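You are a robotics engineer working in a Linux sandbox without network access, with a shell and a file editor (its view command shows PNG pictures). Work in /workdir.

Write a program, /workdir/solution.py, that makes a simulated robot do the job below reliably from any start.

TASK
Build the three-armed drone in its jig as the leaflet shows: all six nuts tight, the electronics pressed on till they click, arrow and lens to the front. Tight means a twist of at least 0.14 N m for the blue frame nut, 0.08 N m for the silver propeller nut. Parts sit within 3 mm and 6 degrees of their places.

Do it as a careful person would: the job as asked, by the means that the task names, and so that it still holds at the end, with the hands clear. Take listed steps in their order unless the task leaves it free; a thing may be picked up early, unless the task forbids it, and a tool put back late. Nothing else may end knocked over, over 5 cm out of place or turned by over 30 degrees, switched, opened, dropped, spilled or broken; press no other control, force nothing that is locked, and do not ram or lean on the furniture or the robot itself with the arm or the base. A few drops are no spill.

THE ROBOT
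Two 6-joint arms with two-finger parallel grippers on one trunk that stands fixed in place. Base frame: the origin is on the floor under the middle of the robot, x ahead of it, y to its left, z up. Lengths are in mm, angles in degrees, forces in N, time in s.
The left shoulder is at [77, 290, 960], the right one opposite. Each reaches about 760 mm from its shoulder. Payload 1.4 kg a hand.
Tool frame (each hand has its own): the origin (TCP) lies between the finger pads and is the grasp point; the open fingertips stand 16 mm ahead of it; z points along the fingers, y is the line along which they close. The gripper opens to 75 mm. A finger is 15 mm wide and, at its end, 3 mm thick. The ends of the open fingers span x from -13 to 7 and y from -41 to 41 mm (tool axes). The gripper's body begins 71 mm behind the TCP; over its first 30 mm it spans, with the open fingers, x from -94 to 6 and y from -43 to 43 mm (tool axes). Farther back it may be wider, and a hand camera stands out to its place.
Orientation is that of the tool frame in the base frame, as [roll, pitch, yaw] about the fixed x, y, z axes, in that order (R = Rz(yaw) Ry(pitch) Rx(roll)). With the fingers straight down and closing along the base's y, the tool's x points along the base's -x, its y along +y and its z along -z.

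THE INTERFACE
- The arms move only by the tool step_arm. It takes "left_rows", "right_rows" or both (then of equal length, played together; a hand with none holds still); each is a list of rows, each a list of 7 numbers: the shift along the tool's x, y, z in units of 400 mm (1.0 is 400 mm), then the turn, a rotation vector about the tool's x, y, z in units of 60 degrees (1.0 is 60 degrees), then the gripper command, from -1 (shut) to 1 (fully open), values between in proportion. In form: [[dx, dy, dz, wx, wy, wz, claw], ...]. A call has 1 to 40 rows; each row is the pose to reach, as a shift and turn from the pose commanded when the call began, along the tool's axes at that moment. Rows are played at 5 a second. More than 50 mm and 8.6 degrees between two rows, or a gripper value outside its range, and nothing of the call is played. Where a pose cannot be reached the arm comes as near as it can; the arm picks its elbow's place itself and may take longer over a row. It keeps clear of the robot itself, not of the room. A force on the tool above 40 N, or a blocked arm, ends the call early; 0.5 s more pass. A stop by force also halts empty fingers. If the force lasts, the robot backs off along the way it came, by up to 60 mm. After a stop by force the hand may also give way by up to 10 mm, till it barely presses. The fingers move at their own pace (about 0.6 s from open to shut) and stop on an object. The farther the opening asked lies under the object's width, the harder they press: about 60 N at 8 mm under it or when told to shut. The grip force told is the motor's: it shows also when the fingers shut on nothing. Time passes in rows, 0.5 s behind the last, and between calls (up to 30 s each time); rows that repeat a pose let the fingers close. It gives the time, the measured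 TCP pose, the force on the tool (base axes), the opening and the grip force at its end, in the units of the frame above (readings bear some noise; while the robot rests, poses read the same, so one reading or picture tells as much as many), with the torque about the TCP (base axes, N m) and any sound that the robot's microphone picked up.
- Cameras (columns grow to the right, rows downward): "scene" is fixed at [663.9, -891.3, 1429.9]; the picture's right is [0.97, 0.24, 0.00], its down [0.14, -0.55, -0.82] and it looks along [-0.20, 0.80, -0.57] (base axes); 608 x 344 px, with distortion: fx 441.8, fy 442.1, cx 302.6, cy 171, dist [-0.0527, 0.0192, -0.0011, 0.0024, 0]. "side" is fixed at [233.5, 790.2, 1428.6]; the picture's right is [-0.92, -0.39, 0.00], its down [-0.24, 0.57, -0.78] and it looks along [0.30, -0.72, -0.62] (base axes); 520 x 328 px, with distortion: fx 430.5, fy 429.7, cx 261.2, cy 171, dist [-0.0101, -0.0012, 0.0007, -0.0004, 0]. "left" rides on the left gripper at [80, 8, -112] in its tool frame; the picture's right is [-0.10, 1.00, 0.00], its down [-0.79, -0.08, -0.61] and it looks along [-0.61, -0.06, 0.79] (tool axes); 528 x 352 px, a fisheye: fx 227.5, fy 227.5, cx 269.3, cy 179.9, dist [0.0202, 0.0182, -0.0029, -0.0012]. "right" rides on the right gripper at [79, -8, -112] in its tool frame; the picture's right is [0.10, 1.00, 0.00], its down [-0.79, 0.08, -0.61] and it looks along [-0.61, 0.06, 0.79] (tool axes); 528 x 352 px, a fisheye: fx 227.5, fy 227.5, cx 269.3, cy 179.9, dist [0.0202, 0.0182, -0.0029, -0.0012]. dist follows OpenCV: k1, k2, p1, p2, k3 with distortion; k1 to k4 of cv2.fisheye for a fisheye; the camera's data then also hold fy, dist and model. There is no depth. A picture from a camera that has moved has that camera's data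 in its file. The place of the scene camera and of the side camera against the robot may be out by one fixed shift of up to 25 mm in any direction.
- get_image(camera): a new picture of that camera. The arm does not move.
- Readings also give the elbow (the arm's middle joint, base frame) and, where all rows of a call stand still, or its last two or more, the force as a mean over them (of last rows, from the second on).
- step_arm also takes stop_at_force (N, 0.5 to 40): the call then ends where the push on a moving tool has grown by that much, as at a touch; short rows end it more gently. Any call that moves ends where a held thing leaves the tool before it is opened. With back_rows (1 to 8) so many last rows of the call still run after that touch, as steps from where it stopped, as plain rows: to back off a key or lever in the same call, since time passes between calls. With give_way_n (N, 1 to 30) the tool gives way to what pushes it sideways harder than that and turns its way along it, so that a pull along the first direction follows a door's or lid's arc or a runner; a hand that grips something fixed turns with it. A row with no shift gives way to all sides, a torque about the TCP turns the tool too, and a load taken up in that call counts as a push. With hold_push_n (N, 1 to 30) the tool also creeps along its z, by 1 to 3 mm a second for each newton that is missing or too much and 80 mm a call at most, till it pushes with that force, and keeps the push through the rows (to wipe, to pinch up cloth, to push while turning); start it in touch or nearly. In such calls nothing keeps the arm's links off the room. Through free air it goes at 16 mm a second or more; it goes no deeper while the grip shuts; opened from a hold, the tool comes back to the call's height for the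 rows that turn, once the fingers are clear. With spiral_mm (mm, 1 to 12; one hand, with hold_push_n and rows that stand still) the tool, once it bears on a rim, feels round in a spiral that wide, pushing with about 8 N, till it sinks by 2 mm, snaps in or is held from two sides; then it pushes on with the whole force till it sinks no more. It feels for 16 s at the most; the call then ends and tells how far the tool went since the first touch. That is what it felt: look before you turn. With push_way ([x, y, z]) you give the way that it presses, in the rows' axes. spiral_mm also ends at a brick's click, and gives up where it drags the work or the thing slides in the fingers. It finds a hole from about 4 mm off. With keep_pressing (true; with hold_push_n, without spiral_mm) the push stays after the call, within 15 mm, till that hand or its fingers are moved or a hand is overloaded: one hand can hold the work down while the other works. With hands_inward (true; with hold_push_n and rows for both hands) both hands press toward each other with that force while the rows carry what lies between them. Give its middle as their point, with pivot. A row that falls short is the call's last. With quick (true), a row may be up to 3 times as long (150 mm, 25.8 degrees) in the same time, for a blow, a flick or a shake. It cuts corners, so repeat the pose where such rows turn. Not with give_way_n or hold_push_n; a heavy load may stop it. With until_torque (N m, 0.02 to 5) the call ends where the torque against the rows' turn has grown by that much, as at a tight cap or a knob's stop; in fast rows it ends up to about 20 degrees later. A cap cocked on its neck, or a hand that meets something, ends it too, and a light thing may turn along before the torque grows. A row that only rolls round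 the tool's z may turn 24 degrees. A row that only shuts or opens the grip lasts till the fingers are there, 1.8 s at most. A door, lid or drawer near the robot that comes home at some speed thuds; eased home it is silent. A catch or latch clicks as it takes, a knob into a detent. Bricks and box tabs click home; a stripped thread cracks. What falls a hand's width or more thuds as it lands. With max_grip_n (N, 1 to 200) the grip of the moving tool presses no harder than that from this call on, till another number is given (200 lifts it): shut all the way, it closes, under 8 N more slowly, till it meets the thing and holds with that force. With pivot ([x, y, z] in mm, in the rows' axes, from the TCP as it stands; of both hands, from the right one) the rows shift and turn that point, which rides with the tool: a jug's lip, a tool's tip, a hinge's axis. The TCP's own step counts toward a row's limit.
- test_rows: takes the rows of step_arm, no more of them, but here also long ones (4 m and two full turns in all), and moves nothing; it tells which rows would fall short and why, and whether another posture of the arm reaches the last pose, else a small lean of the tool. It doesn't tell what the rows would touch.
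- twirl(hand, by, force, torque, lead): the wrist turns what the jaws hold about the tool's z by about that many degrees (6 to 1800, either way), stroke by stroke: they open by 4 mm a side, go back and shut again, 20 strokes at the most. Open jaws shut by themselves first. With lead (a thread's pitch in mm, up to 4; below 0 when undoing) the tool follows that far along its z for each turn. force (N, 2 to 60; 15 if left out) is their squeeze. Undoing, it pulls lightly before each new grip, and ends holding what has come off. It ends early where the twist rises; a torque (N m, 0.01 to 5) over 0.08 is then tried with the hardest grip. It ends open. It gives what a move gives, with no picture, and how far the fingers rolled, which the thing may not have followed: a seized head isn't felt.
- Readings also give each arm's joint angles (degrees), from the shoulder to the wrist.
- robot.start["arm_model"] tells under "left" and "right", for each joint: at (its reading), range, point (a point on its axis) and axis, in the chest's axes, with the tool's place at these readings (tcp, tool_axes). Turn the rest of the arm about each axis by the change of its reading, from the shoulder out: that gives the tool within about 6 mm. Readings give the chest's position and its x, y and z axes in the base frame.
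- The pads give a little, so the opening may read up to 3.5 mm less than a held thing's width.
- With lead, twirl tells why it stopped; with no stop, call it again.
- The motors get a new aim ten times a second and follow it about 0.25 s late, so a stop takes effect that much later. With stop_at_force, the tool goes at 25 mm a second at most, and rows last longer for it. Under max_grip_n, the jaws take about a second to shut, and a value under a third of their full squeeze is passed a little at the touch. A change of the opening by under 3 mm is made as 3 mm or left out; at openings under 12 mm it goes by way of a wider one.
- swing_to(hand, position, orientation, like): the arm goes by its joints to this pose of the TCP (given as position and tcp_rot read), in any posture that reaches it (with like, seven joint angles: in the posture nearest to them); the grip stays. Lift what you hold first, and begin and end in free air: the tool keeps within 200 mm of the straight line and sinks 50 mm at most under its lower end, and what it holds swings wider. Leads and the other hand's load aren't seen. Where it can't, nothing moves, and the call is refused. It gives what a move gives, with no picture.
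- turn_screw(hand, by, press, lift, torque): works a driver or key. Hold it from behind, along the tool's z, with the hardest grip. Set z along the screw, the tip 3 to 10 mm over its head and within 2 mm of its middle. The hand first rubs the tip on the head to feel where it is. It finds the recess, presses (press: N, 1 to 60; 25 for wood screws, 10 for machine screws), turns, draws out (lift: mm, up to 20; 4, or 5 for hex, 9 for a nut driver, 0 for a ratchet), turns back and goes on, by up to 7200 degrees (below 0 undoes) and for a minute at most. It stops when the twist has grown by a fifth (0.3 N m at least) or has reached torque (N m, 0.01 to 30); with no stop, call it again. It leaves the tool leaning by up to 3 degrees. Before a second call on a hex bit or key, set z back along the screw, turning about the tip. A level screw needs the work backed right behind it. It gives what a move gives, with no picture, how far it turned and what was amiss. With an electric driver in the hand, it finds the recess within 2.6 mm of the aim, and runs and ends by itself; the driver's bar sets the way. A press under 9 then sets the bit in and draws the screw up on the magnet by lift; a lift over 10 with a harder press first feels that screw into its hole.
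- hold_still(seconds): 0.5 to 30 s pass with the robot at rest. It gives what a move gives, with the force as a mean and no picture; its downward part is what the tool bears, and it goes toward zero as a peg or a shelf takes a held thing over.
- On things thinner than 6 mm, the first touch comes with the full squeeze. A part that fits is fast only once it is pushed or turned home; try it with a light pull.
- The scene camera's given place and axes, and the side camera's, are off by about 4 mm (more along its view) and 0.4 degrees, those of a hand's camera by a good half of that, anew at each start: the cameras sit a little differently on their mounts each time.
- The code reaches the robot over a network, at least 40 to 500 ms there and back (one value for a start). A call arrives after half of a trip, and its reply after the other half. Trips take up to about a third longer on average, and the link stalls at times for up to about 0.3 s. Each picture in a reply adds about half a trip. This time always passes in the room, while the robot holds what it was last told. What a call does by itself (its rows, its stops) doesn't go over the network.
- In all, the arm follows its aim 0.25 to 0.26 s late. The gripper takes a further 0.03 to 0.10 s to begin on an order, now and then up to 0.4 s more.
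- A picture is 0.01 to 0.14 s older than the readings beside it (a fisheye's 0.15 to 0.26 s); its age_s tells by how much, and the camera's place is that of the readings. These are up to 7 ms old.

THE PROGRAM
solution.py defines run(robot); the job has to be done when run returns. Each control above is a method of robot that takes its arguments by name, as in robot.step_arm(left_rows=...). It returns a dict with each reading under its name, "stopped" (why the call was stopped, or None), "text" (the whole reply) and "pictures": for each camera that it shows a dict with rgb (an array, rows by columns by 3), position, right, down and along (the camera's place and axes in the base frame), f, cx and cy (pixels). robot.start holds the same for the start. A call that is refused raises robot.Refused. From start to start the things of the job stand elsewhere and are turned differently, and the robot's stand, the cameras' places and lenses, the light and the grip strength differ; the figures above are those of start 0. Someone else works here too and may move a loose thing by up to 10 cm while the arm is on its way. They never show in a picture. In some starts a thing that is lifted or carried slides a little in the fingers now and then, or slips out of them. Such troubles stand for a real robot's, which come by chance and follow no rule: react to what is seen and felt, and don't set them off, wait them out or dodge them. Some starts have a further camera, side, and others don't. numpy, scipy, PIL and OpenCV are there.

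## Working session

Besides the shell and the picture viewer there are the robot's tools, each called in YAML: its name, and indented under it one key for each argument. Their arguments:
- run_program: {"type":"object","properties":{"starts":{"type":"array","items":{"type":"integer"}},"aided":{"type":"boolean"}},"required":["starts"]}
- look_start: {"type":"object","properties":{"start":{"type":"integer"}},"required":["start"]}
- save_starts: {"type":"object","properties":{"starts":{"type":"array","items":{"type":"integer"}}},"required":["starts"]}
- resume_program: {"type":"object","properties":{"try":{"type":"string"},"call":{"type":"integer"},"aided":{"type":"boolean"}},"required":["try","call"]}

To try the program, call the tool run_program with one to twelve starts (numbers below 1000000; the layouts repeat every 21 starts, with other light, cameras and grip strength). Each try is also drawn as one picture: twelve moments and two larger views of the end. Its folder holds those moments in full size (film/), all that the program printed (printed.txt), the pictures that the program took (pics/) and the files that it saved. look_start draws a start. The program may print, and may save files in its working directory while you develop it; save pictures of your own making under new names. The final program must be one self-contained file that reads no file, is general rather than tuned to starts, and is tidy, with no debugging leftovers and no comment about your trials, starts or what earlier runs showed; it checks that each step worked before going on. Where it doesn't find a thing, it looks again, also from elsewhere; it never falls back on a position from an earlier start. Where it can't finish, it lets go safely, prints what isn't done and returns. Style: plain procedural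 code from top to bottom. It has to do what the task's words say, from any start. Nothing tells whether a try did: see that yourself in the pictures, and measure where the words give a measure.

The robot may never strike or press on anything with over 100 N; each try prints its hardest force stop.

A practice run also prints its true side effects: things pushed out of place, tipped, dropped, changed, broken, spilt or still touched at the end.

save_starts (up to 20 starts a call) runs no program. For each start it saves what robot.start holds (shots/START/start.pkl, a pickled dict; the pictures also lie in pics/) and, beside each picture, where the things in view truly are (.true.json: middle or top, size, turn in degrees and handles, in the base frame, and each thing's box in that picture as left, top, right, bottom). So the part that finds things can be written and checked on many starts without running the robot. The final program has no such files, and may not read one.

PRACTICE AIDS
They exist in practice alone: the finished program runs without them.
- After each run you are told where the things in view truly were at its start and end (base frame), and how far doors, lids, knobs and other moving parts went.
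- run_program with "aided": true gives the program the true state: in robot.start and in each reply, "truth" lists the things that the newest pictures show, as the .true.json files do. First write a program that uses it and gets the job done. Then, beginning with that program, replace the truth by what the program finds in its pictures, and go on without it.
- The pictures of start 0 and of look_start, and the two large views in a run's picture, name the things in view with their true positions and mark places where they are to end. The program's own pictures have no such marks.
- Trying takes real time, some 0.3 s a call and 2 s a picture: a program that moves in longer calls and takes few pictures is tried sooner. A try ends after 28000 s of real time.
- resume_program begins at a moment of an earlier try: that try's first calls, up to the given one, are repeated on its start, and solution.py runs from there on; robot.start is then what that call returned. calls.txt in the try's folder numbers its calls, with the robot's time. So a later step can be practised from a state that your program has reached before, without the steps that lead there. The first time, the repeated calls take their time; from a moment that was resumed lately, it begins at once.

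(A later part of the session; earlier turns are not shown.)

```bash
cd /workdir && ls && wc -l src/*.py dev/xlib2.py && python dev/sm.py 029 2>&1 | head -120
```

```text
bak
dev
mk.sh
pics
runs
shots
solution.py
src
start0
   56 src/a_base.py
   79 src/b_solids.py
   95 src/c_models.py
  238 src/d_vision.py
   47 src/e_kinematics.py
  227 src/f_motion.py
  141 src/g_finding.py
  290 src/h_planning.py
  256 src/i_handling.py
  133 src/j_survey.py
  148 src/k_build.py
   41 dev/xlib2.py
 1751 total
== 029_start0 
 0@42 t73: arm R0(stage) [!arm is not where it was 44] arm R0(stage) arm L4... ck0.77
 1@90 t168: arm R2~..... ck0.81
 2@121 t217: arm L-1..... ck0.73
 3@154 t272: plate L-1..... ck0.73
 4@187 t327: frame nut L3..... ck0.8 stroke L195 ck0.6
 5@254 t462: frame nut L2..... ck0.77 stroke R195 ck0.7
 6@336 t629: frame nut L1..... ck0.81 stroke L65 ck0.68
 7@459 t849: battery L0~.....ppppp..ppppp..ppppp...o.o.o.pppppo.o.ppppp [!battery does not go onto its seat 551] battery L0 [!battery is not where it was 563] battery L0 [!battery is not where it was 569] battery L0 [!battery is not where it was 575] battery L0 [!battery is not where it was 583]
 TIME 1608.24 cpu 55.44 sim 1071.4
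== 029_start1 
 0@42 t83: arm R-5.... ck0.68
 1@72 t139: arm R2...... ck0.73
 2@106 t194: arm L0.... ck0.73
 3@140 t256: plate L2.......... ck0.74
 4@186 t337: frame nut L3.... ck0.84 stroke L195 <left the tool 264> [!frame nut does not get tight 264] stroke L195 <left the tool 272> [!frame nut does not get tight 272] stroke L195 ck0.76
 5@334 t604: frame nut R2.... ck0.76 stroke R195 <left the tool 403> [!frame nut does not get tight 403] stroke R195 ck0.73
 6@445 t825: frame nut L1.... ck0.82 stroke L75 <left the tool 553> [!frame nut does not get tight 553] stroke L75 <left the tool 569> [!frame nut does not get tight 569] stroke L75 <left the tool 584> [!frame nut does not get tight 584] stroke L75 <left the tool 597> [!frame nut does not get tight 597] stroke L75 <left the tool 613> [!frame nut does not get tight 614]
 TIME 1605.01 cpu 40.43 sim 1147.5
== 029_start2 
 0@42 t79: arm R-2............. [!arm does not go onto its seat 95] arm R-2..... ck0.72
 1@139 t253: arm R2........... ck0.75
 2@188 t327: arm L0~~..... ck0.76
 3@225 t390: plate L0...... ck0.77
 4@259 t449: frame nut L3........ ck0.82 stroke L195 ck0.73
 5@343 t614: frame nut L2............. [!frame nut does not go onto its seat 395] frame nut L2... ck0.77 stroke R195 ck0.85
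 6@476 t878: frame nut L1~....... ck0.76 stroke L75 <left the tool 609> [!frame nut does not get tight 609] stroke L75 ck0.72
 7@632 t1149: battery L-3...ppppp..ppppp..ppppp..ppppp..ppppp..ppppp..ppppp..ppppp..ppppp..ppppp [!battery does not go onto its seat 770] [!no loose battery is to be seen 843] [!no loose battery is to be seen 903] [!no loose battery is to be seen 963] [!no loose battery is to be seen 1023]
 TIME 2866.68 cpu 94.44 sim 1800.2
== 029_start4 
 0@46 t90: arm R1..... ck0.74
 1@78 t147: arm R4...... ck0.77
 2@112 t199: arm R-6.... ck0.74
 3@140 t251: plate L3..... ck0.76
 4@171 t299: frame nut R3... ck0.88 stroke R195 ck0.83
 5@240 t447: frame nut R4.... ck0.83 stroke R195 ck0.75
 6@315 t594: frame nut L1 [!fingers stop on something beside frame nut 322] frame nut L0 [!fingers stop on something beside frame nut 334] frame nut L1 [!fingers stop on something beside frame nut 346] frame nut L0 [!fingers stop on something beside frame nut 358] frame nut L0 [!fingers stop on something beside frame nut 370]
 TIME 1015.74 cpu 32.88 sim 733.7
== 029_start9 o
 0@46 t92: arm R0...... ck0.69
 1@81 t152: arm R4......... ck0.78
 2@124 t215: arm L0.... ck0.76
 3@156 t271: plate L5~.... ck0.75
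 4@184 t318: frame nut L2.... ck0.9 stroke L195 ck0.78
 5@263 t481: frame nut R3.... ck0.79 stroke R195 ck0.62
 6@330 t637: frame nut R1... ck0.73 stroke R70 ck0.73
 7@499 t910: battery L-5~....ppppp..ppppp..ppppp..ppppp..ppppp..ppppp..ppppp..ppppp..ppppp..ppppp [!battery does not go onto its seat 643] <left the tool 645> [!battery slipped out of fingers 645] [!no loose battery is to be seen 715] [!no loose battery is to be seen 775] [!no loose battery is to be seen 837]
 TIME 2547.56 cpu 75.57 sim 1503.1
```

```bash
cd /workdir && cat src/a_base.py src/b_solids.py src/c_models.py src/e_kinematics.py
```

```text
import functools
import itertools

import cv2
import numpy as np
from scipy.linalg import block_diag
from scipy.spatial.transform import Rotation

# ---------------------------------------------------------------- poses (4 x 4 matrices; mm and degrees)

UP = np.array([0.0, 0.0, 1.0])


def pose(place=(0, 0, 0), turn=(0, 0, 0)):
    """A pose from a place and a rotation vector."""
    out = np.eye(4)
    out[:3, :3] = cv2.Rodrigues(np.radians(np.array(turn, float)))[0]
    out[:3, 3] = place
    return out


def inverse(a):
    out = np.eye(4)
    out[:3, :3] = a[:3, :3].T
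    out[:3, 3] = -a[:3, :3].T @ a[:3, 3]
    return out


def carry(a, points):
    return np.asarray(points, float) @ a[:3, :3].T + a[:3, 3]


def turn_of(a):
    return Rotation.from_matrix(a[:3, :3]).as_rotvec(degrees=True)


def heading(a):
    return np.degrees(np.arctan2(a[1, 0] - a[0, 1], a[0, 0] + a[1, 1]))


def lean(a):
    return np.degrees(np.arccos(np.clip(a[2, 2], -1, 1)))


def about(point, shift=(0, 0, 0), turn=(0, 0, 0)):
    """The motion that turns about a point and then shifts."""
    return pose(np.add(point, shift), turn) @ pose(-np.asarray(point, float))


def unit(v):
    return v / (np.linalg.norm(v, axis=-1, keepdims=True) + 1e-12)


def wrap(angle, period=360.0):
    return (angle + period / 2) % period - period / 2


# ---------------------------------------------------------------- shapes, made of convex solids

def rect(x0, x1, y0, y1):
    return np.array([[x0, y0], [x1, y0], [x1, y1], [x0, y1]], float)


def disc(radius, x=0.0, y=0.0, corners=16):
    a = np.arange(corners) * 2 * np.pi / corners
    radius *= 2 / (1 + np.cos(np.pi / corners)) if corners > 8 else 1
    return np.c_[x + radius * np.cos(a), y + radius * np.sin(a)]


def solid(outline, z0, z1, colour, top=None, at=None, trust=1.0):
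    """A prism or frustum over a convex outline; trust is how much its edges count in a fit."""
    n = len(outline)
    top = outline if top is None else top
    v = np.r_[np.c_[outline, np.full(n, z0)], np.c_[top, np.full(n, z1)]]
    v = v if at is None else carry(at, v)
    i = np.arange(n)
    j = (i + 1) % n
    cap = np.cross(v[1] - v[0], v[2] - v[1])
    normals = unit(np.r_[np.cross(v[j + n] - v[i], v[i + n] - v[j]), [-cap, cap]])
    offsets = np.sum(normals * v[np.r_[i, 0, n]], 1)
    edges = np.r_[np.c_[i, j, i, np.full(n, n)], np.c_[i + n, j + n, i, np.full(n, n + 1)], np.c_[j, j + n, i, j]]
    middle = (v.min(0) + v.max(0)) / 2
    return dict(v=v, normals=normals, offsets=offsets, edges=edges, colour=np.array(colour, float), trust=trust,
                middle=middle, radius=np.linalg.norm(v - middle, axis=1).max())


def rod(radius, z0, z1, colour, x=0.0, y=0.0, top=None, **more):
    return solid(disc(radius, x, y), z0, z1, colour, None if top is None else disc(top, x, y), **more)


def shape(solids, faint=False):
    """Solids with their edges packed into arrays."""
    return dict(solids=solids, faint=faint,
                a=np.concatenate([s["v"][s["edges"][:, 0]] for s in solids]),
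                b=np.concatenate([s["v"][s["edges"][:, 1]] for s in solids]),
                n1=np.concatenate([s["normals"][s["edges"][:, 2]] for s in solids]),
                n2=np.concatenate([s["normals"][s["edges"][:, 3]] for s in solids]),
                owner=np.concatenate([np.full(len(s["edges"]), k) for k, s in enumerate(solids)]),
                middle=np.array([s["middle"] for s in solids]), radius=np.array([s["radius"] for s in solids]),
                colour=np.array([s["colour"] for s in solids]), trust=np.array([s["trust"] for s in solids]))


def merged(bodies):
    """One shape, in base axes, of (shape, pose) bodies."""
    solids = []
    for form, at in bodies:
        for s in form["solids"]:
            normals = s["normals"] @ at[:3, :3].T
            solids.append(dict(s, v=carry(at, s["v"]), middle=carry(at, s["middle"]), normals=normals,
                               offsets=s["offsets"] + normals @ at[:3, 3]))
    return shape(solids)


def cast(bodies, eye, rays):
    """What each ray meets first among (shape, pose) bodies: distance, body, solid, normal and colour."""
    far = np.full(len(rays), np.inf)
    body, part = np.full(len(rays), -1), np.full(len(rays), -1)
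    normal, colour = np.tile(UP, (len(rays), 1)), np.tile(np.array(MAT, float), (len(rays), 1))
    for b, (form, at) in enumerate(bodies):
        o, d = carry(inverse(at), eye), rays @ at[:3, :3]
        to = form["middle"] - o
        square = np.sum(to * to, 1) - form["radius"] ** 2
        near = (to @ d.T > np.sqrt(np.maximum(square, 0))[:, None]) | (square < 0)[:, None]
        for k in np.flatnonzero(near.any(1)):
            s, i = form["solids"][k], np.flatnonzero(near[k])
            slope = d[i] @ s["normals"].T + 1e-12
            t = (s["offsets"] - s["normals"] @ o) / slope
            entry = np.where(slope < 0, t, -np.inf)
            face, t_in = entry.argmax(1), entry.max(1)
            hit = (t_in < np.where(slope > 0, t, np.inf).min(1)) & (t_in > 0) & (t_in < far[i])
            i = i[hit]
            far[i], body[i], part[i], colour[i] = t_in[hit], b, k, s["colour"]
            normal[i] = s["normals"][face[hit]] @ at[:3, :3].T
    return far, body, part, normal, colour * (0.74 + 0.26 * normal[:, 2:])

# ---------------------------------------------------------------- the kit (drone axes: x to the tail, z up)

MAT, WOOD, CARBON, STEEL, SILVER = (128, 128, 128), (205, 178, 125), (58, 58, 60), (160, 160, 160), (160, 152, 138)
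BLUE, NAVY, RED, YELLOW, WHITE = (35, 95, 180), (45, 42, 110), (195, 40, 35), (215, 180, 30), (215, 215, 215)
GREEN, PURPLE, BRASS, BLACK, ORANGE = (35, 125, 60), (120, 70, 180), (160, 110, 35), (25, 25, 27), (230, 105, 35)
MAT_TOP, MAT_MIDDLE, MAT_HALF = 742.0, np.array([21.5, 7]), np.array([197.5, 367])
SYMMETRY = {"frame nut": 24, "battery": 2, "receiver": 2, "antenna": 24, "GPS": 24, "propeller": 2, "propeller nut": 24}
KIT = {"arm": 3, "plate": 1, "propeller": 3, "battery": 1, "controller": 1, "camera": 1, "frame nut": 3, "receiver": 1,
       "antenna": 1, "GPS": 1, "propeller nut": 3}
STUDS = [(0, 44), (0, -44), (64, 0)]
PINS = [(0, 20), (0, -20), (40, 0)]
POCKETS = {"camera": (-76, 6, 8, 9.5), "battery": (-42, 0, 14, 27), "controller": (2, 0, 17, 17),
           "receiver": (38, 15, 7, 9)}


def chamfered(x0, x1, y, c):
    return np.array([[x0 + c, -y], [x1 - c, -y], [x1, c - y], [x1, y - c], [x1 - c, y], [x0 + c, y], [x0, y - c], [x0, c - y]])


def peg(radius, z0, z1, colour, x=0.0, y=0.0, trust=0.5):
    return [rod(radius, z0, z1 - 2, colour, x, y, trust=trust), rod(radius, z1 - 2, z1, colour, x, y, radius / 2, trust=0)]


def bore(radius, z, x=0.0, y=0.0, trust=1.0):
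    return rod(radius, z - 1, z + 0.05, (14, 14, 20), x, y, trust=trust)


def jig_shape():
    solids = [solid(rect(-64.2, 64.2, -36.3, 36.3), -0.5, 5, WOOD), solid(rect(-18.3, 18.3, -135.2, 135.2), -0.5, 5, WOOD),
              solid(rect(60, 155.2, -18.3, 18.3), -0.5, 5, WOOD)]
    solids += [solid(rect(x - 10, x + 10, y - 10, y + 10), 5, 30, WOOD) for x, y in ((0, 118), (0, -118), (138.2, 0))]
    solids += [solid(rect(x - 8.2, x + 8.2, y - 8.2, y + 8.2), 5, 27.5, (135, 135, 130), trust=0.3)
               for x in (-50, 50) for y in (-22, 22)]
    return shape(solids)


def table_shape():
    """The table top as it shows round the mat."""
    (x0, y0), (x1, y1) = MAT_MIDDLE - MAT_HALF, MAT_MIDDLE + MAT_HALF
    return shape([solid(side, -4, -3, (106, 84, 62), trust=0) for side in (
        rect(x0 - 90, x0, y0, y1), rect(x1, x1 + 90, y0, y1), rect(x0 - 90, x1 + 90, y0 - 90, y0), rect(x0 - 90, x1 + 90, y1, y1 + 90))])


def lower_plate_shape():
    solids = [solid(chamfered(-61.8, 75.6, 29.8, 2.5), 27.5, 30, CARBON), solid(rect(-11.8, 11.8, -55.7, 55.7), 27.5, 30, CARBON)]
    for stud, pin in zip(STUDS, PINS):
        solids += peg(2.5, 30, 55.5, STEEL, *stud) + [rod(2, 30, 38.4, STEEL, *pin, trust=0.4)]
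    return shape(solids)


def plate_shape():
    solids = [solid(rect(-89.9, 75.9, -29.9, 29.9), 0, 2.5, CARBON), solid(rect(-11.9, 11.9, -55.9, 55.9), 0, 2.5, CARBON),
              *peg(2, 2.5, 36, BLACK, 38, -19, 1), rod(4.2, 2.5, 6, BRASS, -78, -21), rod(2.5, 6, 14.5, BRASS, -78, -21)]
    solids += [bore(2.5, 2.5, x, y, 0.3) for x, y in STUDS]
    for x, y, a, b in POCKETS.values():
        a, b = a + 0.5, b + 0.5
        solids += [solid(side, 2.5, 6, (84, 84, 88), trust=0.3) for side in (
            rect(x - a - 1.8, x - a, y - b - 1.8, y + b + 1.8), rect(x + a, x + a + 1.8, y - b - 1.8, y + b + 1.8),
            rect(x - a, x + a, y - b - 1.8, y - b), rect(x - a, x + a, y + b, y + b + 1.8))]
    return shape(solids)


def propeller_shape():
    half = np.array([[5, 4.7], [15, 7.3], [27, 7.6], [40, 6.1], [47, 4.1], [50.5, 1]])
    blade = np.r_[half * [1, -1], half[::-1]]
    return shape([rod(7, 0, 8, ORANGE), bore(2, 8)] + [
        solid(blade, -0.4, 0.4, ORANGE, at=pose(turn=[0, 0, a]) @ pose([0, 0, 3.5], [17, 0, 0])) for a in (0, 180)])


SHAPES = {
    "jig": jig_shape(), "table": table_shape(), "lower plate": lower_plate_shape(), "plate": plate_shape(), "propeller": propeller_shape(),
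    "arm": shape([solid(rect(-32, 74, -7, 7), 0, 8.8, NAVY), rod(13.3, 0, 8.8, NAVY, 82), rod(10.5, 8.8, 21.5, BLACK, 82, trust=0.3),
                  rod(11.6, 21.5, 24.4, RED, 82), *peg(2.6, 24.4, 43.5, STEEL, 82), solid(rect(29.8, 54, -5.9, 5.9), 8.8, 12.8, RED),
                  solid(rect(40.3, 44.1, -7.1, 7.1), 0, 13.4, YELLOW), bore(2.1, 8.8), bore(2.1, 8.8, -24)]),
    "frame nut": shape([rod(8.6, 0.7, 11.8, BLUE), rod(7, 0, 0.7, BLUE, trust=0), bore(2.3, 11.8)]),
    "propeller nut": shape([rod(8.1, 0, 11, (132, 127, 116)), rod(8.1, 11, 16, SILVER, top=5.5),
                            rod(5.5, 16, 19, SILVER, top=1.5)], faint=True),
    "controller": shape([solid(chamfered(-17, 17, 17, 1.5), 0, 14, WHITE), solid(rect(-0.5, 11.3, -3.6, 3.6), 13, 14.1, RED),
                         solid(np.array([[-12.7, 0], [-0.5, -10.4], [-0.5, 10.4]]), 13, 14.1, RED)]),
    "battery": shape([solid(chamfered(-13.8, 13.8, 26.6, 1), 0, 17.5, YELLOW)]),
    "camera": shape([solid(rect(-8, 8, -9.3, 9.3), 0, 20, RED), rod(5.5, 8, 17.3, (35, 35, 35), at=pose([0, 0, 13], [0, -90, 0]))]),
    "receiver": shape([solid(rect(-6.8, 6.8, -8.8, 8.8), 0, 14, GREEN)]),
    "antenna": shape([rod(5.7, 0, 8, BRASS), rod(1.8, 8, 36.5, BLACK), rod(7.3, 36.5, 48, PURPLE), rod(7.3, 48, 51, PURPLE, top=4, trust=0.3)]),
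    "GPS": shape([rod(5.3, 0, 10, BLACK), rod(12.7, 10, 16, (35, 35, 35)), rod(12.7, 16, 19.5, (40, 40, 40), top=9.7)]),
}


def finger_shape(opening):
    """The two fingers as the cameras show them, and the gripper's body, in the tool's axes."""
    solids = [solid(rect(-94, 14, -62, 62), -130, -62, (62, 62, 62), trust=0)]
    for side in (1, -1):
        tip, waist, root = (rect(x, 6.8, *sorted((side * (opening / 2 + a), side * (opening / 2 + b))))
                            for x, a, b in ((-4.3, 0, 2.1), (-25.3, 0, 6.9), (-66, 3.1, 29)))
        solids += [solid(waist, -12.8, 13.9, (62, 62, 62), tip), solid(root, -62, -12.8, (62, 62, 62), waist, trust=0.3)]
    return shape(solids)

# ---------------------------------------------------------------- the arms' geometry

HANDS = ("left", "right")
SHOULDER = {"left": np.array([60.0, 300, 960]), "right": np.array([60.0, -300, 960])}
UPPER, FORE, BEND, WRIST, HAND, STEP = 264.0, 252.24, 13.76, 74.0, 166.6, 44.0


def tool_at(place, yaw=0.0, pitch=0.0):
    """The tool pose with level closing line whose fingers point down, and by pitch toward the heading yaw."""
    return pose(place, [0, 0, yaw]) @ pose(turn=[0, 180 - pitch, 0])


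def joints_for(hand, at):
    """Joint angles for tool poses (... x 4 x 4), and how many mm of stretch the arm has left."""
    x, z = at[..., :3, 0], at[..., :3, 2]
    w = at[..., :3, 3] - STEP * x - HAND * z - SHOULDER[hand]
    swing = np.arctan2(w[..., 1], w[..., 0])
    out = np.stack([np.cos(swing), np.sin(swing), 0 * swing], -1)
    across = np.cross(UP, out)
    dip = np.arctan2(np.sum(z * out, -1), z[..., 2]) % (2 * np.pi)
    r, h = np.hypot(w[..., 0], w[..., 1]) - 20 - WRIST * np.sin(dip), w[..., 2] - WRIST * np.cos(dip)
    elbow = np.arccos(np.clip((r * r + h * h - UPPER ** 2 - FORE ** 2) / (2 * UPPER * FORE), -1, 1))
    lift = np.arctan2(r, h) - np.arctan2(FORE * np.sin(elbow), UPPER + FORE * np.cos(elbow))
    x0 = np.cos(dip)[..., None] * out - np.sin(dip)[..., None] * UP
    roll = np.arctan2(np.sum(x * np.cross(z, x0), -1), np.sum(x * x0, -1))
    q = np.stack([swing, lift, elbow, dip - lift - elbow, np.arcsin(np.clip(np.sum(z * across, -1), -1, 1)), roll], -1)
    return np.degrees(q) + [0, 0, BEND, -BEND, 90, 0], UPPER + FORE - np.hypot(r, h)


def tool_for(hand, q):
    swing, lift, elbow, wrist, sway, roll = np.radians(q)
    out, across = np.array([np.cos(swing), np.sin(swing), 0]), np.array([-np.sin(swing), np.cos(swing), 0])
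    upper, fore, last = (np.sin(a) * out + np.cos(a) * UP for a in (lift, lift + elbow - np.radians(BEND), lift + elbow + wrist))
    z, x0 = np.sin(sway) * last - np.cos(sway) * across, np.cross(across, last)
    x = np.cos(roll) * x0 + np.sin(roll) * np.cross(z, x0)
    at = np.eye(4)
    at[:3, :3] = np.c_[x, np.cross(z, x), z]
    at[:3, 3] = SHOULDER[hand] + 20 * out + UPPER * upper + FORE * fore + WRIST * last + HAND * z + STEP * x
    return at


def ease(hand, at):
    """How much room (about mm or degrees) tool poses leave to the arm's limits; below 0 they are out of reach."""
    q, stretch = joints_for(hand, at)
    return np.min([stretch, 88 - abs(q[..., 3]), 85 - abs(q[..., 4] - 90), 118 - abs(q[..., 5]), 165 - q[..., 2],
                   100 - abs(q[..., 0]), q[..., 1] + 40], 0)
```

```bash
cd /workdir && cat src/d_vision.py src/g_finding.py
```

```text
# ---------------------------------------------------------------- pictures, and fitting shapes to them

TINTS = np.array([[1 / 3, 1 / 3, 1 / 3], [0.9, -0.9, 0.0], [0.45, 0.45, -0.9]])


def tints_of(rgb, faint=False):
    """Brightness and two tints. Bare metal shows best by its faint warmth, so for it that is drawn out."""
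    tints = np.float32(rgb) @ np.float32(TINTS.T)
    if faint:
        level = tints[..., 0]
        return np.stack([0.4 * level + 60, 0.4 * tints[..., 1], 500 * np.clip(tints[..., 2] / (level + 20), -0.1, 0.17)], -1)
    return tints


def tint_image(view, faint):
    if faint not in view["tints"]:
        view["tints"][faint] = cv2.GaussianBlur(tints_of(view["rgb"], faint), (0, 0), 0.9 if faint else 0.5)
    return view["tints"][faint]


def make_view(picture):
    """A picture with its camera's pose and lens."""
    at = np.eye(4)
    at[:3, :3] = Rotation.from_matrix(np.c_[picture["right"], picture["down"], picture["along"]]).as_matrix()
    at[:3, 3] = picture["position"]
    return dict(at=at, f=np.array([picture["f"], picture.get("fy", picture["f"])]), c=np.array([picture["cx"], picture["cy"]]),
                k=np.array(picture.get("dist", np.zeros(5)), float), fisheye=picture.get("model") == "fisheye",
                raw=picture["rgb"], hand=None, near=[])


def pixel_grid(view, stride):
    high, wide = view["raw"].shape[:2]
    return np.moveaxis(np.mgrid[0:high:stride, 0:wide:stride][::-1], 0, -1)


def on_level(view, pixels, height):
    """Where the rays through pixels meet a level plane; far off for those that point up."""
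    eye, rays = view["at"][:3, 3], unproject(view, pixels)
    return eye + rays * ((height - eye[2]) / np.minimum(rays[:, 2], -0.01))[:, None]


def balance(view, jig=None, known=()):
    """Scales a view's colours so that the mat is mid grey."""
    pixels = pixel_grid(view, 7).reshape(-1, 2)
    colours, places = view["raw"][pixels[:, 1], pixels[:, 0]].astype(float), on_level(view, pixels, MAT_TOP)
    level = colours.mean(1)
    pale = (level > 60) & (level < 240) & (np.ptp(colours, axis=1) < 0.28 * level)
    pale &= cast([*view["near"], *known], view["at"][:3, 3], unproject(view, pixels))[1] < 0
    choices = [np.linalg.norm(places[:, :2] - [450, 0], axis=1) < reach for reach in (280, 600, 1e6)]
    if jig is not None:
        choices.insert(0, (np.abs(carry(inverse(jig), places)[:, :2] - MAT_MIDDLE) < MAT_HALF - 12).all(1))
    grey = next((np.median(colours[pale & c], 0) for c in choices if (pale & c).sum() > 25), np.array(MAT))
    view.update(rgb=view["raw"] * np.float32(MAT / grey), tints={})
    return view


def project(view, points):
    p, k = carry(inverse(view["at"]), points), view["k"]
    if view["fisheye"]:
        r = np.hypot(p[..., 0], p[..., 1]) + 1e-9
        a = np.minimum(np.arctan2(r, p[..., 2]), 1.5)
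        xy = p[..., :2] * (a * np.polyval(np.r_[k[3::-1], 1], a * a) / r)[..., None]
    else:
        x, y = np.moveaxis(np.clip(p[..., :2] / np.maximum(p[..., 2:], 1), -1.2, 1.2), -1, 0)
        r = x * x + y * y
        g = 1 + r * (k[0] + r * (k[1] + r * k[4]))
        xy = np.stack([x * g + 2 * k[2] * x * y + k[3] * (r + 2 * x * x),
                       y * g + 2 * k[3] * x * y + k[2] * (r + 2 * y * y)], -1)
    return xy * view["f"] + view["c"]


def unproject(view, pixels):
    xy, k = (np.reshape(pixels, (-1, 2)) - view["c"]) / view["f"], view["k"]
    if view["fisheye"]:
        r, a = np.linalg.norm(xy, axis=1) + 1e-9, np.linspace(0, 1.5, 600)
        a = np.interp(r, a * np.polyval(np.r_[k[3::-1], 1], a * a), a)
        rays = np.c_[xy * (np.sin(a) / r)[:, None], np.cos(a)]
    else:
        rays = unit(np.c_[cv2.undistortPoints(xy[:, None], np.eye(3), k)[:, 0], np.ones(len(xy))])
    return rays @ view["at"][:3, :3].T


def in_picture(view, pixels, margin=4):
    high, wide = view["raw"].shape[:2]
    inside = (pixels > margin).all(-1) & (pixels[..., 0] < wide - 1 - margin) & (pixels[..., 1] < high - 1 - margin)
    return inside & (np.linalg.norm(pixels - [wide / 2, high / 2], axis=-1) < (wide / 2 - 12 if view["fisheye"] else wide))


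def sample(image, pixels):
    grid = np.float32(pixels).reshape(len(pixels), -1, 2)
    return cv2.remap(image, grid, None, cv2.INTER_LINEAR, borderMode=cv2.BORDER_REPLICATE).reshape(
        pixels.shape[:-1] + image.shape[2:])


def outline(view, form, at, others=(), spacing=2.0, most=900):
    """Points on the edges of a shape that the view should show, with the step in colour to expect across each."""
    eye = view["at"][:3, 3]
    to = carry(inverse(at), eye) - form["a"]
    f1, f2 = np.sum(form["n1"] * to, 1) > 0, np.sum(form["n2"] * to, 1) > 0
    crease = f1 & f2 & (np.sum(form["n1"] * form["n2"], 1) < 0.6)
    e = np.flatnonzero(((f1 != f2) | crease) & (form["trust"][form["owner"]] > 0))
    length = np.linalg.norm(form["b"][e] - form["a"][e], axis=1) / np.linalg.norm(to[e], axis=1) * view["f"][0]
    ends = np.cumsum(length)
    marks = np.arange(0.3, ends[-1], max(spacing, ends[-1] / most))
    k = np.searchsorted(ends, marks)
    e, share = e[k], 1 - (ends[k] - marks) / length[k]
    local = form["a"][e] + share[:, None] * (form["b"][e] - form["a"][e])
    points, along = carry(at, local), unit(form["b"][e] - form["a"][e]) @ at[:3, :3].T
    pixels, far = project(view, points), np.linalg.norm(points - eye, axis=1)
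    across = unit(np.cross(points - eye, along)) * (0.7 * far / view["f"][0])[:, None]
    tangent = unit(project(view, points + 0.1 * along) - pixels)
    normal = np.c_[-tangent[:, 1], tangent[:, 0]]
    normal *= np.sign(np.sum(normal * (project(view, points + across) - pixels), 1))[:, None]
    met = cast([(form, at), *view["near"], *others], eye, unit(np.r_[points - across, points + across] - eye))
    depth, body, part, facing, colour = [m.reshape((2, len(e)) + m.shape[1:]) for m in met]
    own = (body == 0) & (part == form["owner"][e])
    hidden = ~own & (depth < far - 2.5)
    plain = (np.abs(colour[0] - colour[1]).max(1) < 5) & (np.sum(facing[0] * facing[1], 1) > 0.8) & (body >= 0).all(0)
    plain |= form["faint"] & (body == 0).all(0)
    keep = own.any(0) & ~hidden.any(0) & ~plain & in_picture(view, pixels)
    found = dict(edge=e, local=local, pixels=pixels, normal=normal, trust=form["trust"][form["owner"][e]],
                 step=tints_of(colour[1], form["faint"]) - tints_of(colour[0], form["faint"]))
    return {name: values[keep] for name, values in found.items()}


def edge_strength(step, level, edges):
    """How well steps in colour (points x ... x 3) answer the expected ones."""
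    form = (len(step),) + (1,) * (step.ndim - 2)
    want = edges["step"].reshape(form + (3,))
    sure = np.clip((np.linalg.norm(want, axis=-1) - 15) / 35, 0, 0.9)
    agree = np.maximum(np.sum(step * unit(want), -1), 0)
    return (sure * agree + 0.7 * (1 - sure) * np.linalg.norm(step, axis=-1)) * 150 / (level + 50)


def find_edges(image, edges, reach):
    """For each outline point, how far along its normal the picture shows the edge, and how clearly."""
    t = np.arange(-reach - 1, reach + 1.01, 0.5)
    line = sample(image, edges["pixels"][:, None] + t[:, None] * edges["normal"][:, None])
    strength = edge_strength(line[:, 2:] - line[:, :-2], line[:, 1:-1, 0], edges)
    left, mid, right, t = strength[:, :-2], strength[:, 1:-1], strength[:, 2:], t[2:-2]
    peaks = np.where((mid >= left) & (mid > right), np.sqrt(mid) * np.exp(-0.5 * (t / (0.7 * reach)) ** 2), 0)
    i, k = np.arange(len(peaks)), peaks.argmax(1)
    left, mid, right = left[i, k], mid[i, k], right[i, k]
    fine = np.clip(0.25 * (right - left) / (2 * mid - left - right + 1e-6), -0.3, 0.3)
    return t[k] + fine, np.where(peaks[i, k] > 0, np.clip((mid - 2.5) / 9, 0, 1), 0)


def edge_rates(view, points, normal):
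    """How far edge points move along their normals in the picture for each mm of shift."""
    base = project(view, points)
    return np.stack([np.sum((project(view, points + 0.05 * d) - base) * normal, 1) / 0.05 for d in np.eye(3)], 1)


def freedom(pivot, slack, axes=np.eye(3), usual=np.zeros(6)):
    """A way in which things may move together: by about slack (three mm, three degrees, along axes) from a usual motion."""
    frame = np.kron(np.eye(2), axes)
    return dict(pivot=pivot, x=np.zeros(6), usual=usual, stiff=frame @ np.diag(np.maximum(slack, 1e-3) ** -2.0) @ frame.T)


def motion(chain):
    return functools.reduce(np.matmul, [about(way["pivot"], way["x"][:3], way["x"][3:]) for way in chain], np.eye(4))


def adjust(views, things, others, reaches, worth=1.0):
    """Sets the freedoms of views (view, chain) and things (shape, pose, chain) so that the edges lie on the pictures.

    Gives for each view and thing the share of edges that do, and their number.
    """
    ways = list({id(way): way for entry in (*things, *views) for way in entry[-1]}.values())
    stiff, usual = block_diag(*[way["stiff"] for way in ways]), np.concatenate([way["usual"] for way in ways])
    shares, counts, normal_matrix = np.zeros(len(views) * len(things)), np.zeros(len(views) * len(things)), stiff
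    for reach in reaches:
        placed, found = [(form, motion(chain) @ at) for form, at, chain in things], []
        for v, (view, own) in enumerate(views):
            view = dict(view, at=motion(own) @ view["at"], near=[(form, motion(own) @ at) for form, at in view["near"]])
            for k, (form, at) in enumerate(placed):
                edges = outline(view, form, at, placed[:k] + placed[k + 1:] + list(others))
                if len(edges["edge"]) > 3:
                    points = carry(at, edges["local"])
                    rate = edge_rates(view, points, edges["normal"])
                    rates = [np.c_[rate, np.radians(np.cross(points - way["pivot"] - way["x"][:3], rate))]
                             * (any(way is w for w in things[k][2]) - any(way is w for w in own)) for way in ways]
                    found.append((np.hstack(rates), *find_edges(tint_image(view, form["faint"]), edges, reach), edges["trust"],
                                  np.full(len(rate), v * len(things) + k), np.full(len(rate), 0.9 + 0.4 * form["faint"])))
        if found:
            rates, gaps, clear, trust, owner, near = map(np.concatenate, zip(*found))
            x, step = np.concatenate([way["x"] for way in ways]), np.zeros(len(usual))
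            for scale in np.geomspace(0.6 * reach, max(0.15 * reach, 0.35), 6):
                weight = worth * clear * trust / (1 + ((gaps - rates @ step) / scale) ** 2) ** 2 / max(0.5, scale) ** 2
                normal_matrix = (rates.T * weight) @ rates + stiff
                step = np.linalg.solve(normal_matrix, (rates.T * weight) @ gaps - stiff @ (x - usual))
            for way, value in zip(ways, (x + step).reshape(-1, 6)):
                way["x"] = value
            counts = np.bincount(owner, trust, len(counts))
            good = trust * np.minimum(2 * clear, 1) * (np.abs(gaps - rates @ step) < near)
            shares = np.bincount(owner, good, len(counts)) / (counts + 1e-9)
    cov = np.linalg.inv(normal_matrix)
    for k, way in enumerate(ways):
        way["cov"] = cov[6 * k:6 * k + 6, 6 * k:6 * k + 6]
    return shares.reshape(len(views), -1), counts.reshape(len(views), -1)


def fit(views, form, at, slack, others=(), reaches=(4, 2.5, 1.5), pivot=None, prior=None, axes=np.eye(3)):
    """The pose near a prior one at which a shape's edges lie on the views, and the share that do."""
    prior = at if prior is None else prior
    way, moved = freedom(prior[:3, 3] if pivot is None else pivot, slack, axes), at @ inverse(prior)
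    way["x"] = np.r_[carry(moved, way["pivot"]) - way["pivot"], turn_of(moved)]
    shares, counts = adjust([(view, []) for view in views], [(form, prior, [way])], others, reaches)
    return motion([way]) @ prior, np.sum(shares * counts) / (counts.sum() + 1e-9)


def slide(view, form, at, span, others=(), rolls=(0,)):
    """The shape's pose after the turn about the camera that best lays its outline on the picture."""
    eye, best = view["at"][:3, 3], (-1, at)
    edges = outline(view, form, at, others, most=450)
    if len(edges["edge"]) < 8:
        return at
    stride = 1.0 if span < 12 else 2.0
    soft = cv2.GaussianBlur(tint_image(view, form["faint"]), (0, 0), 0.6 * stride)
    points = carry(at, edges["local"])
    centre = points.mean(0)
    sight = unit(centre - eye)
    side = unit(np.cross(sight, view["at"][:3, 1]))
    basis = np.array([side, np.cross(sight, side)]) * np.degrees(1 / view["f"][0])
    flow = np.stack([project(view, carry(about(eye, turn=b), points)) - edges["pixels"] for b in basis], 1)
    line = np.arange(-span, span + 0.1, stride)
    grid = np.stack(np.meshgrid(line, line), -1).reshape(-1, 2)
    for roll in rolls:
        rolled = about(eye, turn=sight * roll)
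        spots = project(view, carry(rolled, points))[:, None] + grid @ flow
        a, b = (sample(soft, spots + s * stride * edges["normal"][:, None]) for s in (-0.8, 0.8))
        score = edges["trust"] @ np.tanh(edge_strength(b - a, (a[..., 0] + b[..., 0]) / 2, edges) / 30)
        score *= 1 - 0.12 * np.sum(grid ** 2, 1) / span ** 2
        if score.max() > best[0]:
            best = (score.max(), about(eye, turn=grid[score.argmax()] @ basis) @ rolled @ at)
    return best[1]


# ---------------------------------------------------------------- finding things by their colours

# Ranges of hue, saturation and value.
COLOURS = {"wood": (32, 47, 0.17, 0.5, 115, 999), "blue": (208, 229, 0.38, 1, 75, 999), "navy": (231, 255, 0.3, 1, 35, 999),
           "purple": (256, 290, 0.3, 1, 60, 999), "red": (-12, 12, 0.42, 1, 60, 999), "orange": (13, 29, 0.6, 1, 130, 999),
           "yellow": (43, 58, 0.52, 1, 85, 999), "green": (100, 165, 0.3, 1, 40, 999), "white": (-20, 340, 0, 0.15, 178, 999),
           "dark": (-20, 340, 0, 0.4, 0, 90), "metal": (-20, 340, 0, 0.27, 75, 205)}
CELL = 2.0


def has_colour(rgb, name):
    hue, saturation, value = np.moveaxis(cv2.cvtColor(np.float32(rgb), cv2.COLOR_RGB2HSV), -1, 0)
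    a, b, c, d, e, f = COLOURS[name]
    return ((hue - a) % 360 <= b - a) & (c <= saturation) & (saturation <= d) & (e <= value) & (value <= f)


def colour_mask(view, name):
    """The pixels of a colour; metal is told from the mat by being a little warmer than its surroundings."""
    if name not in view:
        rgb = cv2.GaussianBlur(view["rgb"], (0, 0), 1.0 if name == "metal" else 0.6)
        view[name] = has_colour(rgb, name)
        if name == "metal":
            warmth = tint_image(view, True)[..., 2]
            view[name] &= warmth > np.clip(cv2.medianBlur(np.uint8(warmth + 50), 45), 35, 60) - 34.0
            view[name] &= cv2.dilate(warmth, np.ones((3, 3))) < 75
    return np.float32(view[name])


def level_grid(half):
    return np.pad(np.moveaxis(np.mgrid[-half[0]:half[0] + 0.1:CELL, -half[1]:half[1] + 0.1:CELL], 0, -1), ((0, 0), (0, 0), (0, 1)))


def top_view(form, rest):
    """A resting shape as seen from above: for its main colours their name, height and cells, and all of its cells."""
    floor = level_grid([CELL * (np.linalg.norm(carry(rest, form["a"])[:, :2], axis=1).max() // CELL + 5)] * 2)
    far, body, part = (m.reshape(floor.shape[:2]) for m in cast([(form, rest)], 1e5 * UP, unit(floor.reshape(-1, 3) - 1e5 * UP))[:3])
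    layers = [(name, has_colour(form["colour"][part], name) & (body >= 0)) for name in COLOURS]
    layers = [(name, own) for name, own in layers if own.sum() > (0.9 if name == "metal" else 0.1) * (body >= 0).sum()]
    return [(name, np.median(1e5 - far[own]), np.float32(own)) for name, own in layers], np.float32(body >= 0)


def colour_map(views, name, area, half):
    """How much the views show a colour at each cell of a level area around a pose."""
    cells, total, weights = carry(area, level_grid(half)), 0, 1e-4
    for view in views:
        to = view["at"][:3, 3] - cells[::3, ::3]
        sharp = (to[..., 2] / np.linalg.norm(to, axis=-1) ** 3 * view["f"][0] ** 2) ** 1.5
        both = cv2.warpAffine(np.float32(np.dstack([project(view, cells[::3, ::3]), sharp])), 3 * np.eye(2, 3), cells.shape[1::-1],
                              borderMode=cv2.BORDER_REPLICATE)
        weight = both[..., 2] * cv2.remap(view["free"], both[..., :2], None, cv2.INTER_LINEAR)
        total, weights = total + weight * sample(colour_mask(view, name), both[..., :2]), weights + weight
    return np.float32(total / weights)


def mask_out(view, known):
    """Takes the pixels that known things cover out of the view's free ones."""
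    if "free" not in view:
        pixels = pixel_grid(view, 2)
        view.update(rays=unproject(view, pixels), free=np.float32(in_picture(view, pixel_grid(view, 1), 1)))
    high, wide = view["free"].shape
    clear = np.float32(cast(known, view["at"][:3, 3], view["rays"])[1] < 0).reshape((high + 1) // 2, -1)
    view["free"] *= cv2.resize(cv2.erode(clear, np.ones((3, 3))), (wide, high), interpolation=cv2.INTER_NEAREST)


def search(views, form, rest, area, half, yaws, count):
    """The poses in an area at which a shape's colours match the views best, with their scores."""
    layers, whole = top_view(form, rest)
    maps = [colour_map(views, name, raised(area, height), half) for name, height, own in layers]
    ring = cv2.dilate(whole, np.ones((9, 9))) - cv2.dilate(whole, np.ones((3, 3)))
    best = turn = -np.ones_like(maps[0])
    for yaw in yaws:
        spin = cv2.getRotationMatrix2D((len(whole) // 2,) * 2, float(yaw), 1)
        patterns = [cv2.warpAffine(own / own.sum() - 0.8 * ring / ring.sum() - 0.3 * (whole - own) / whole.sum(), spin, own.shape)
                    for name, height, own in layers]
        scores = [cv2.filter2D(seen, -1, pattern, borderType=cv2.BORDER_CONSTANT) for seen, pattern in zip(maps, patterns)]
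        score = (np.mean(scores, 0) + np.min(scores, 0)) / 2
        best, turn = np.maximum(score, best), np.where(score > best, yaw, turn)
    peaks = np.argwhere((best == cv2.dilate(best, np.ones((9, 9)))) & (best > 0.1))
    peaks = sorted(map(tuple, peaks), key=lambda cell: -best[cell])[:count]
    return [(best[cell], area @ pose([*(np.array(cell) * CELL - half), 0], [0, 0, turn[cell]]) @ rest) for cell in peaks]


def refit(job, part, views, slack, span=0):
    """Corrects a standing part's pose from views. Tells what share of its edges is where it should be."""
    form = SHAPES[part["kind"]]
    others = bodies(job, part, near=part["at"][:3, 3]) + carried(job, views[-1]) + [(SHAPES["table"], job["jig"])]
    start = slide(views[-1], form, part["at"], span, others) if span else part["at"]
    at, share = fit(views, form, start, slack, others, (5, 3, 2, 1.5) if span else (3, 2, 1.5),
                       carry(part["at"], form["middle"].mean(0)), part["at"])
    if share > 0.3:
        part["at"] = at
    return share


def best_views(views, form, at):
    """The three views that show a shape best, the best one last."""
    points = carry(at, form["middle"])

    def worth(view):
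        to = view["at"][:3, 3] - points
        return np.mean(sample(view["free"], project(view, points)) * to[:, 2] / np.linalg.norm(to, axis=1) ** 3)
    ranked = sorted(views, key=worth)[-3:]
    return [view for view in ranked if worth(view) >= 0.3 * worth(ranked[-1])]


def missing(job, kind):
    return KIT[kind] - sum(part["kind"] == kind for part in job["parts"])


def confirm(job, kind, at, views):
    """The part near a pose, or turned on the spot, that fits the best views best, and the share of its edges found."""
    form, best = SHAPES[kind], (0, None)
    views, middle = best_views(views, form, at), carry(at, (form["a"].min(0) + form["a"].max(0)) / 2)
    slack = [4, 4, 6, 4, 4, 8] if kind == "plate" else [4, 4, 0.7, 1, 1, 8]
    for yaw in {"plate": (0, 180), "camera": (0, 90, 180, 270), "controller": (0, 90, 180, 270), "receiver": (0, 90)}.get(kind, (0,)):
        for height in (0, 6) if kind == "plate" else (0,):
            trials = [dict(kind=kind, state="loose", at=about(middle, height * UP, yaw * UP) @ at) for view in views]
            share = np.mean([refit(job, part, [view], slack, 5) for part, view in zip(trials, views)])
            best = (share, trials[-1]) if share > best[0] else best
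    return best


def find_parts(job, views, area, half):
    """Looks in the views for the parts whose place is not known."""
    for view in views:
        view.pop("free", None)
        mask_out(view, view["near"] + bodies(job) + carried(job, view))
    for kind in KIT:
        if missing(job, kind):
            form, yaws = SHAPES[kind], range(0, 360 // SYMMETRY.get(kind, 1), 8 if kind in ("arm", "plate", "propeller") else 15)
            found = search(views, form, np.eye(4), area, half, yaws, missing(job, kind) + (7 if kind == "propeller nut" else 2))
            found = [(score, *confirm(job, kind, at, views)) for score, at in found if score > 0.4 * found[0][0]]
            for score, share, part in sorted(found, key=lambda entry: -entry[0] - 2 * entry[1]):
                apart = share > 0.3 and all(np.linalg.norm(p["at"][:3, 3] - part["at"][:3, 3]) > 14 for p in job["parts"] if p["kind"] == kind)
                take = missing(job, kind) and apart and score + 2 * share > 1.45 + 0.35 * form["faint"]
                if part: say("  found" if take else "     no", kind, score, share, part["at"][:3, 3], heading(part["at"]), lean(part["at"]))  #DBG
                if take:
                    job["parts"].append(part)
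                    for view in views:
                        mask_out(view, [(form, part["at"])])
```

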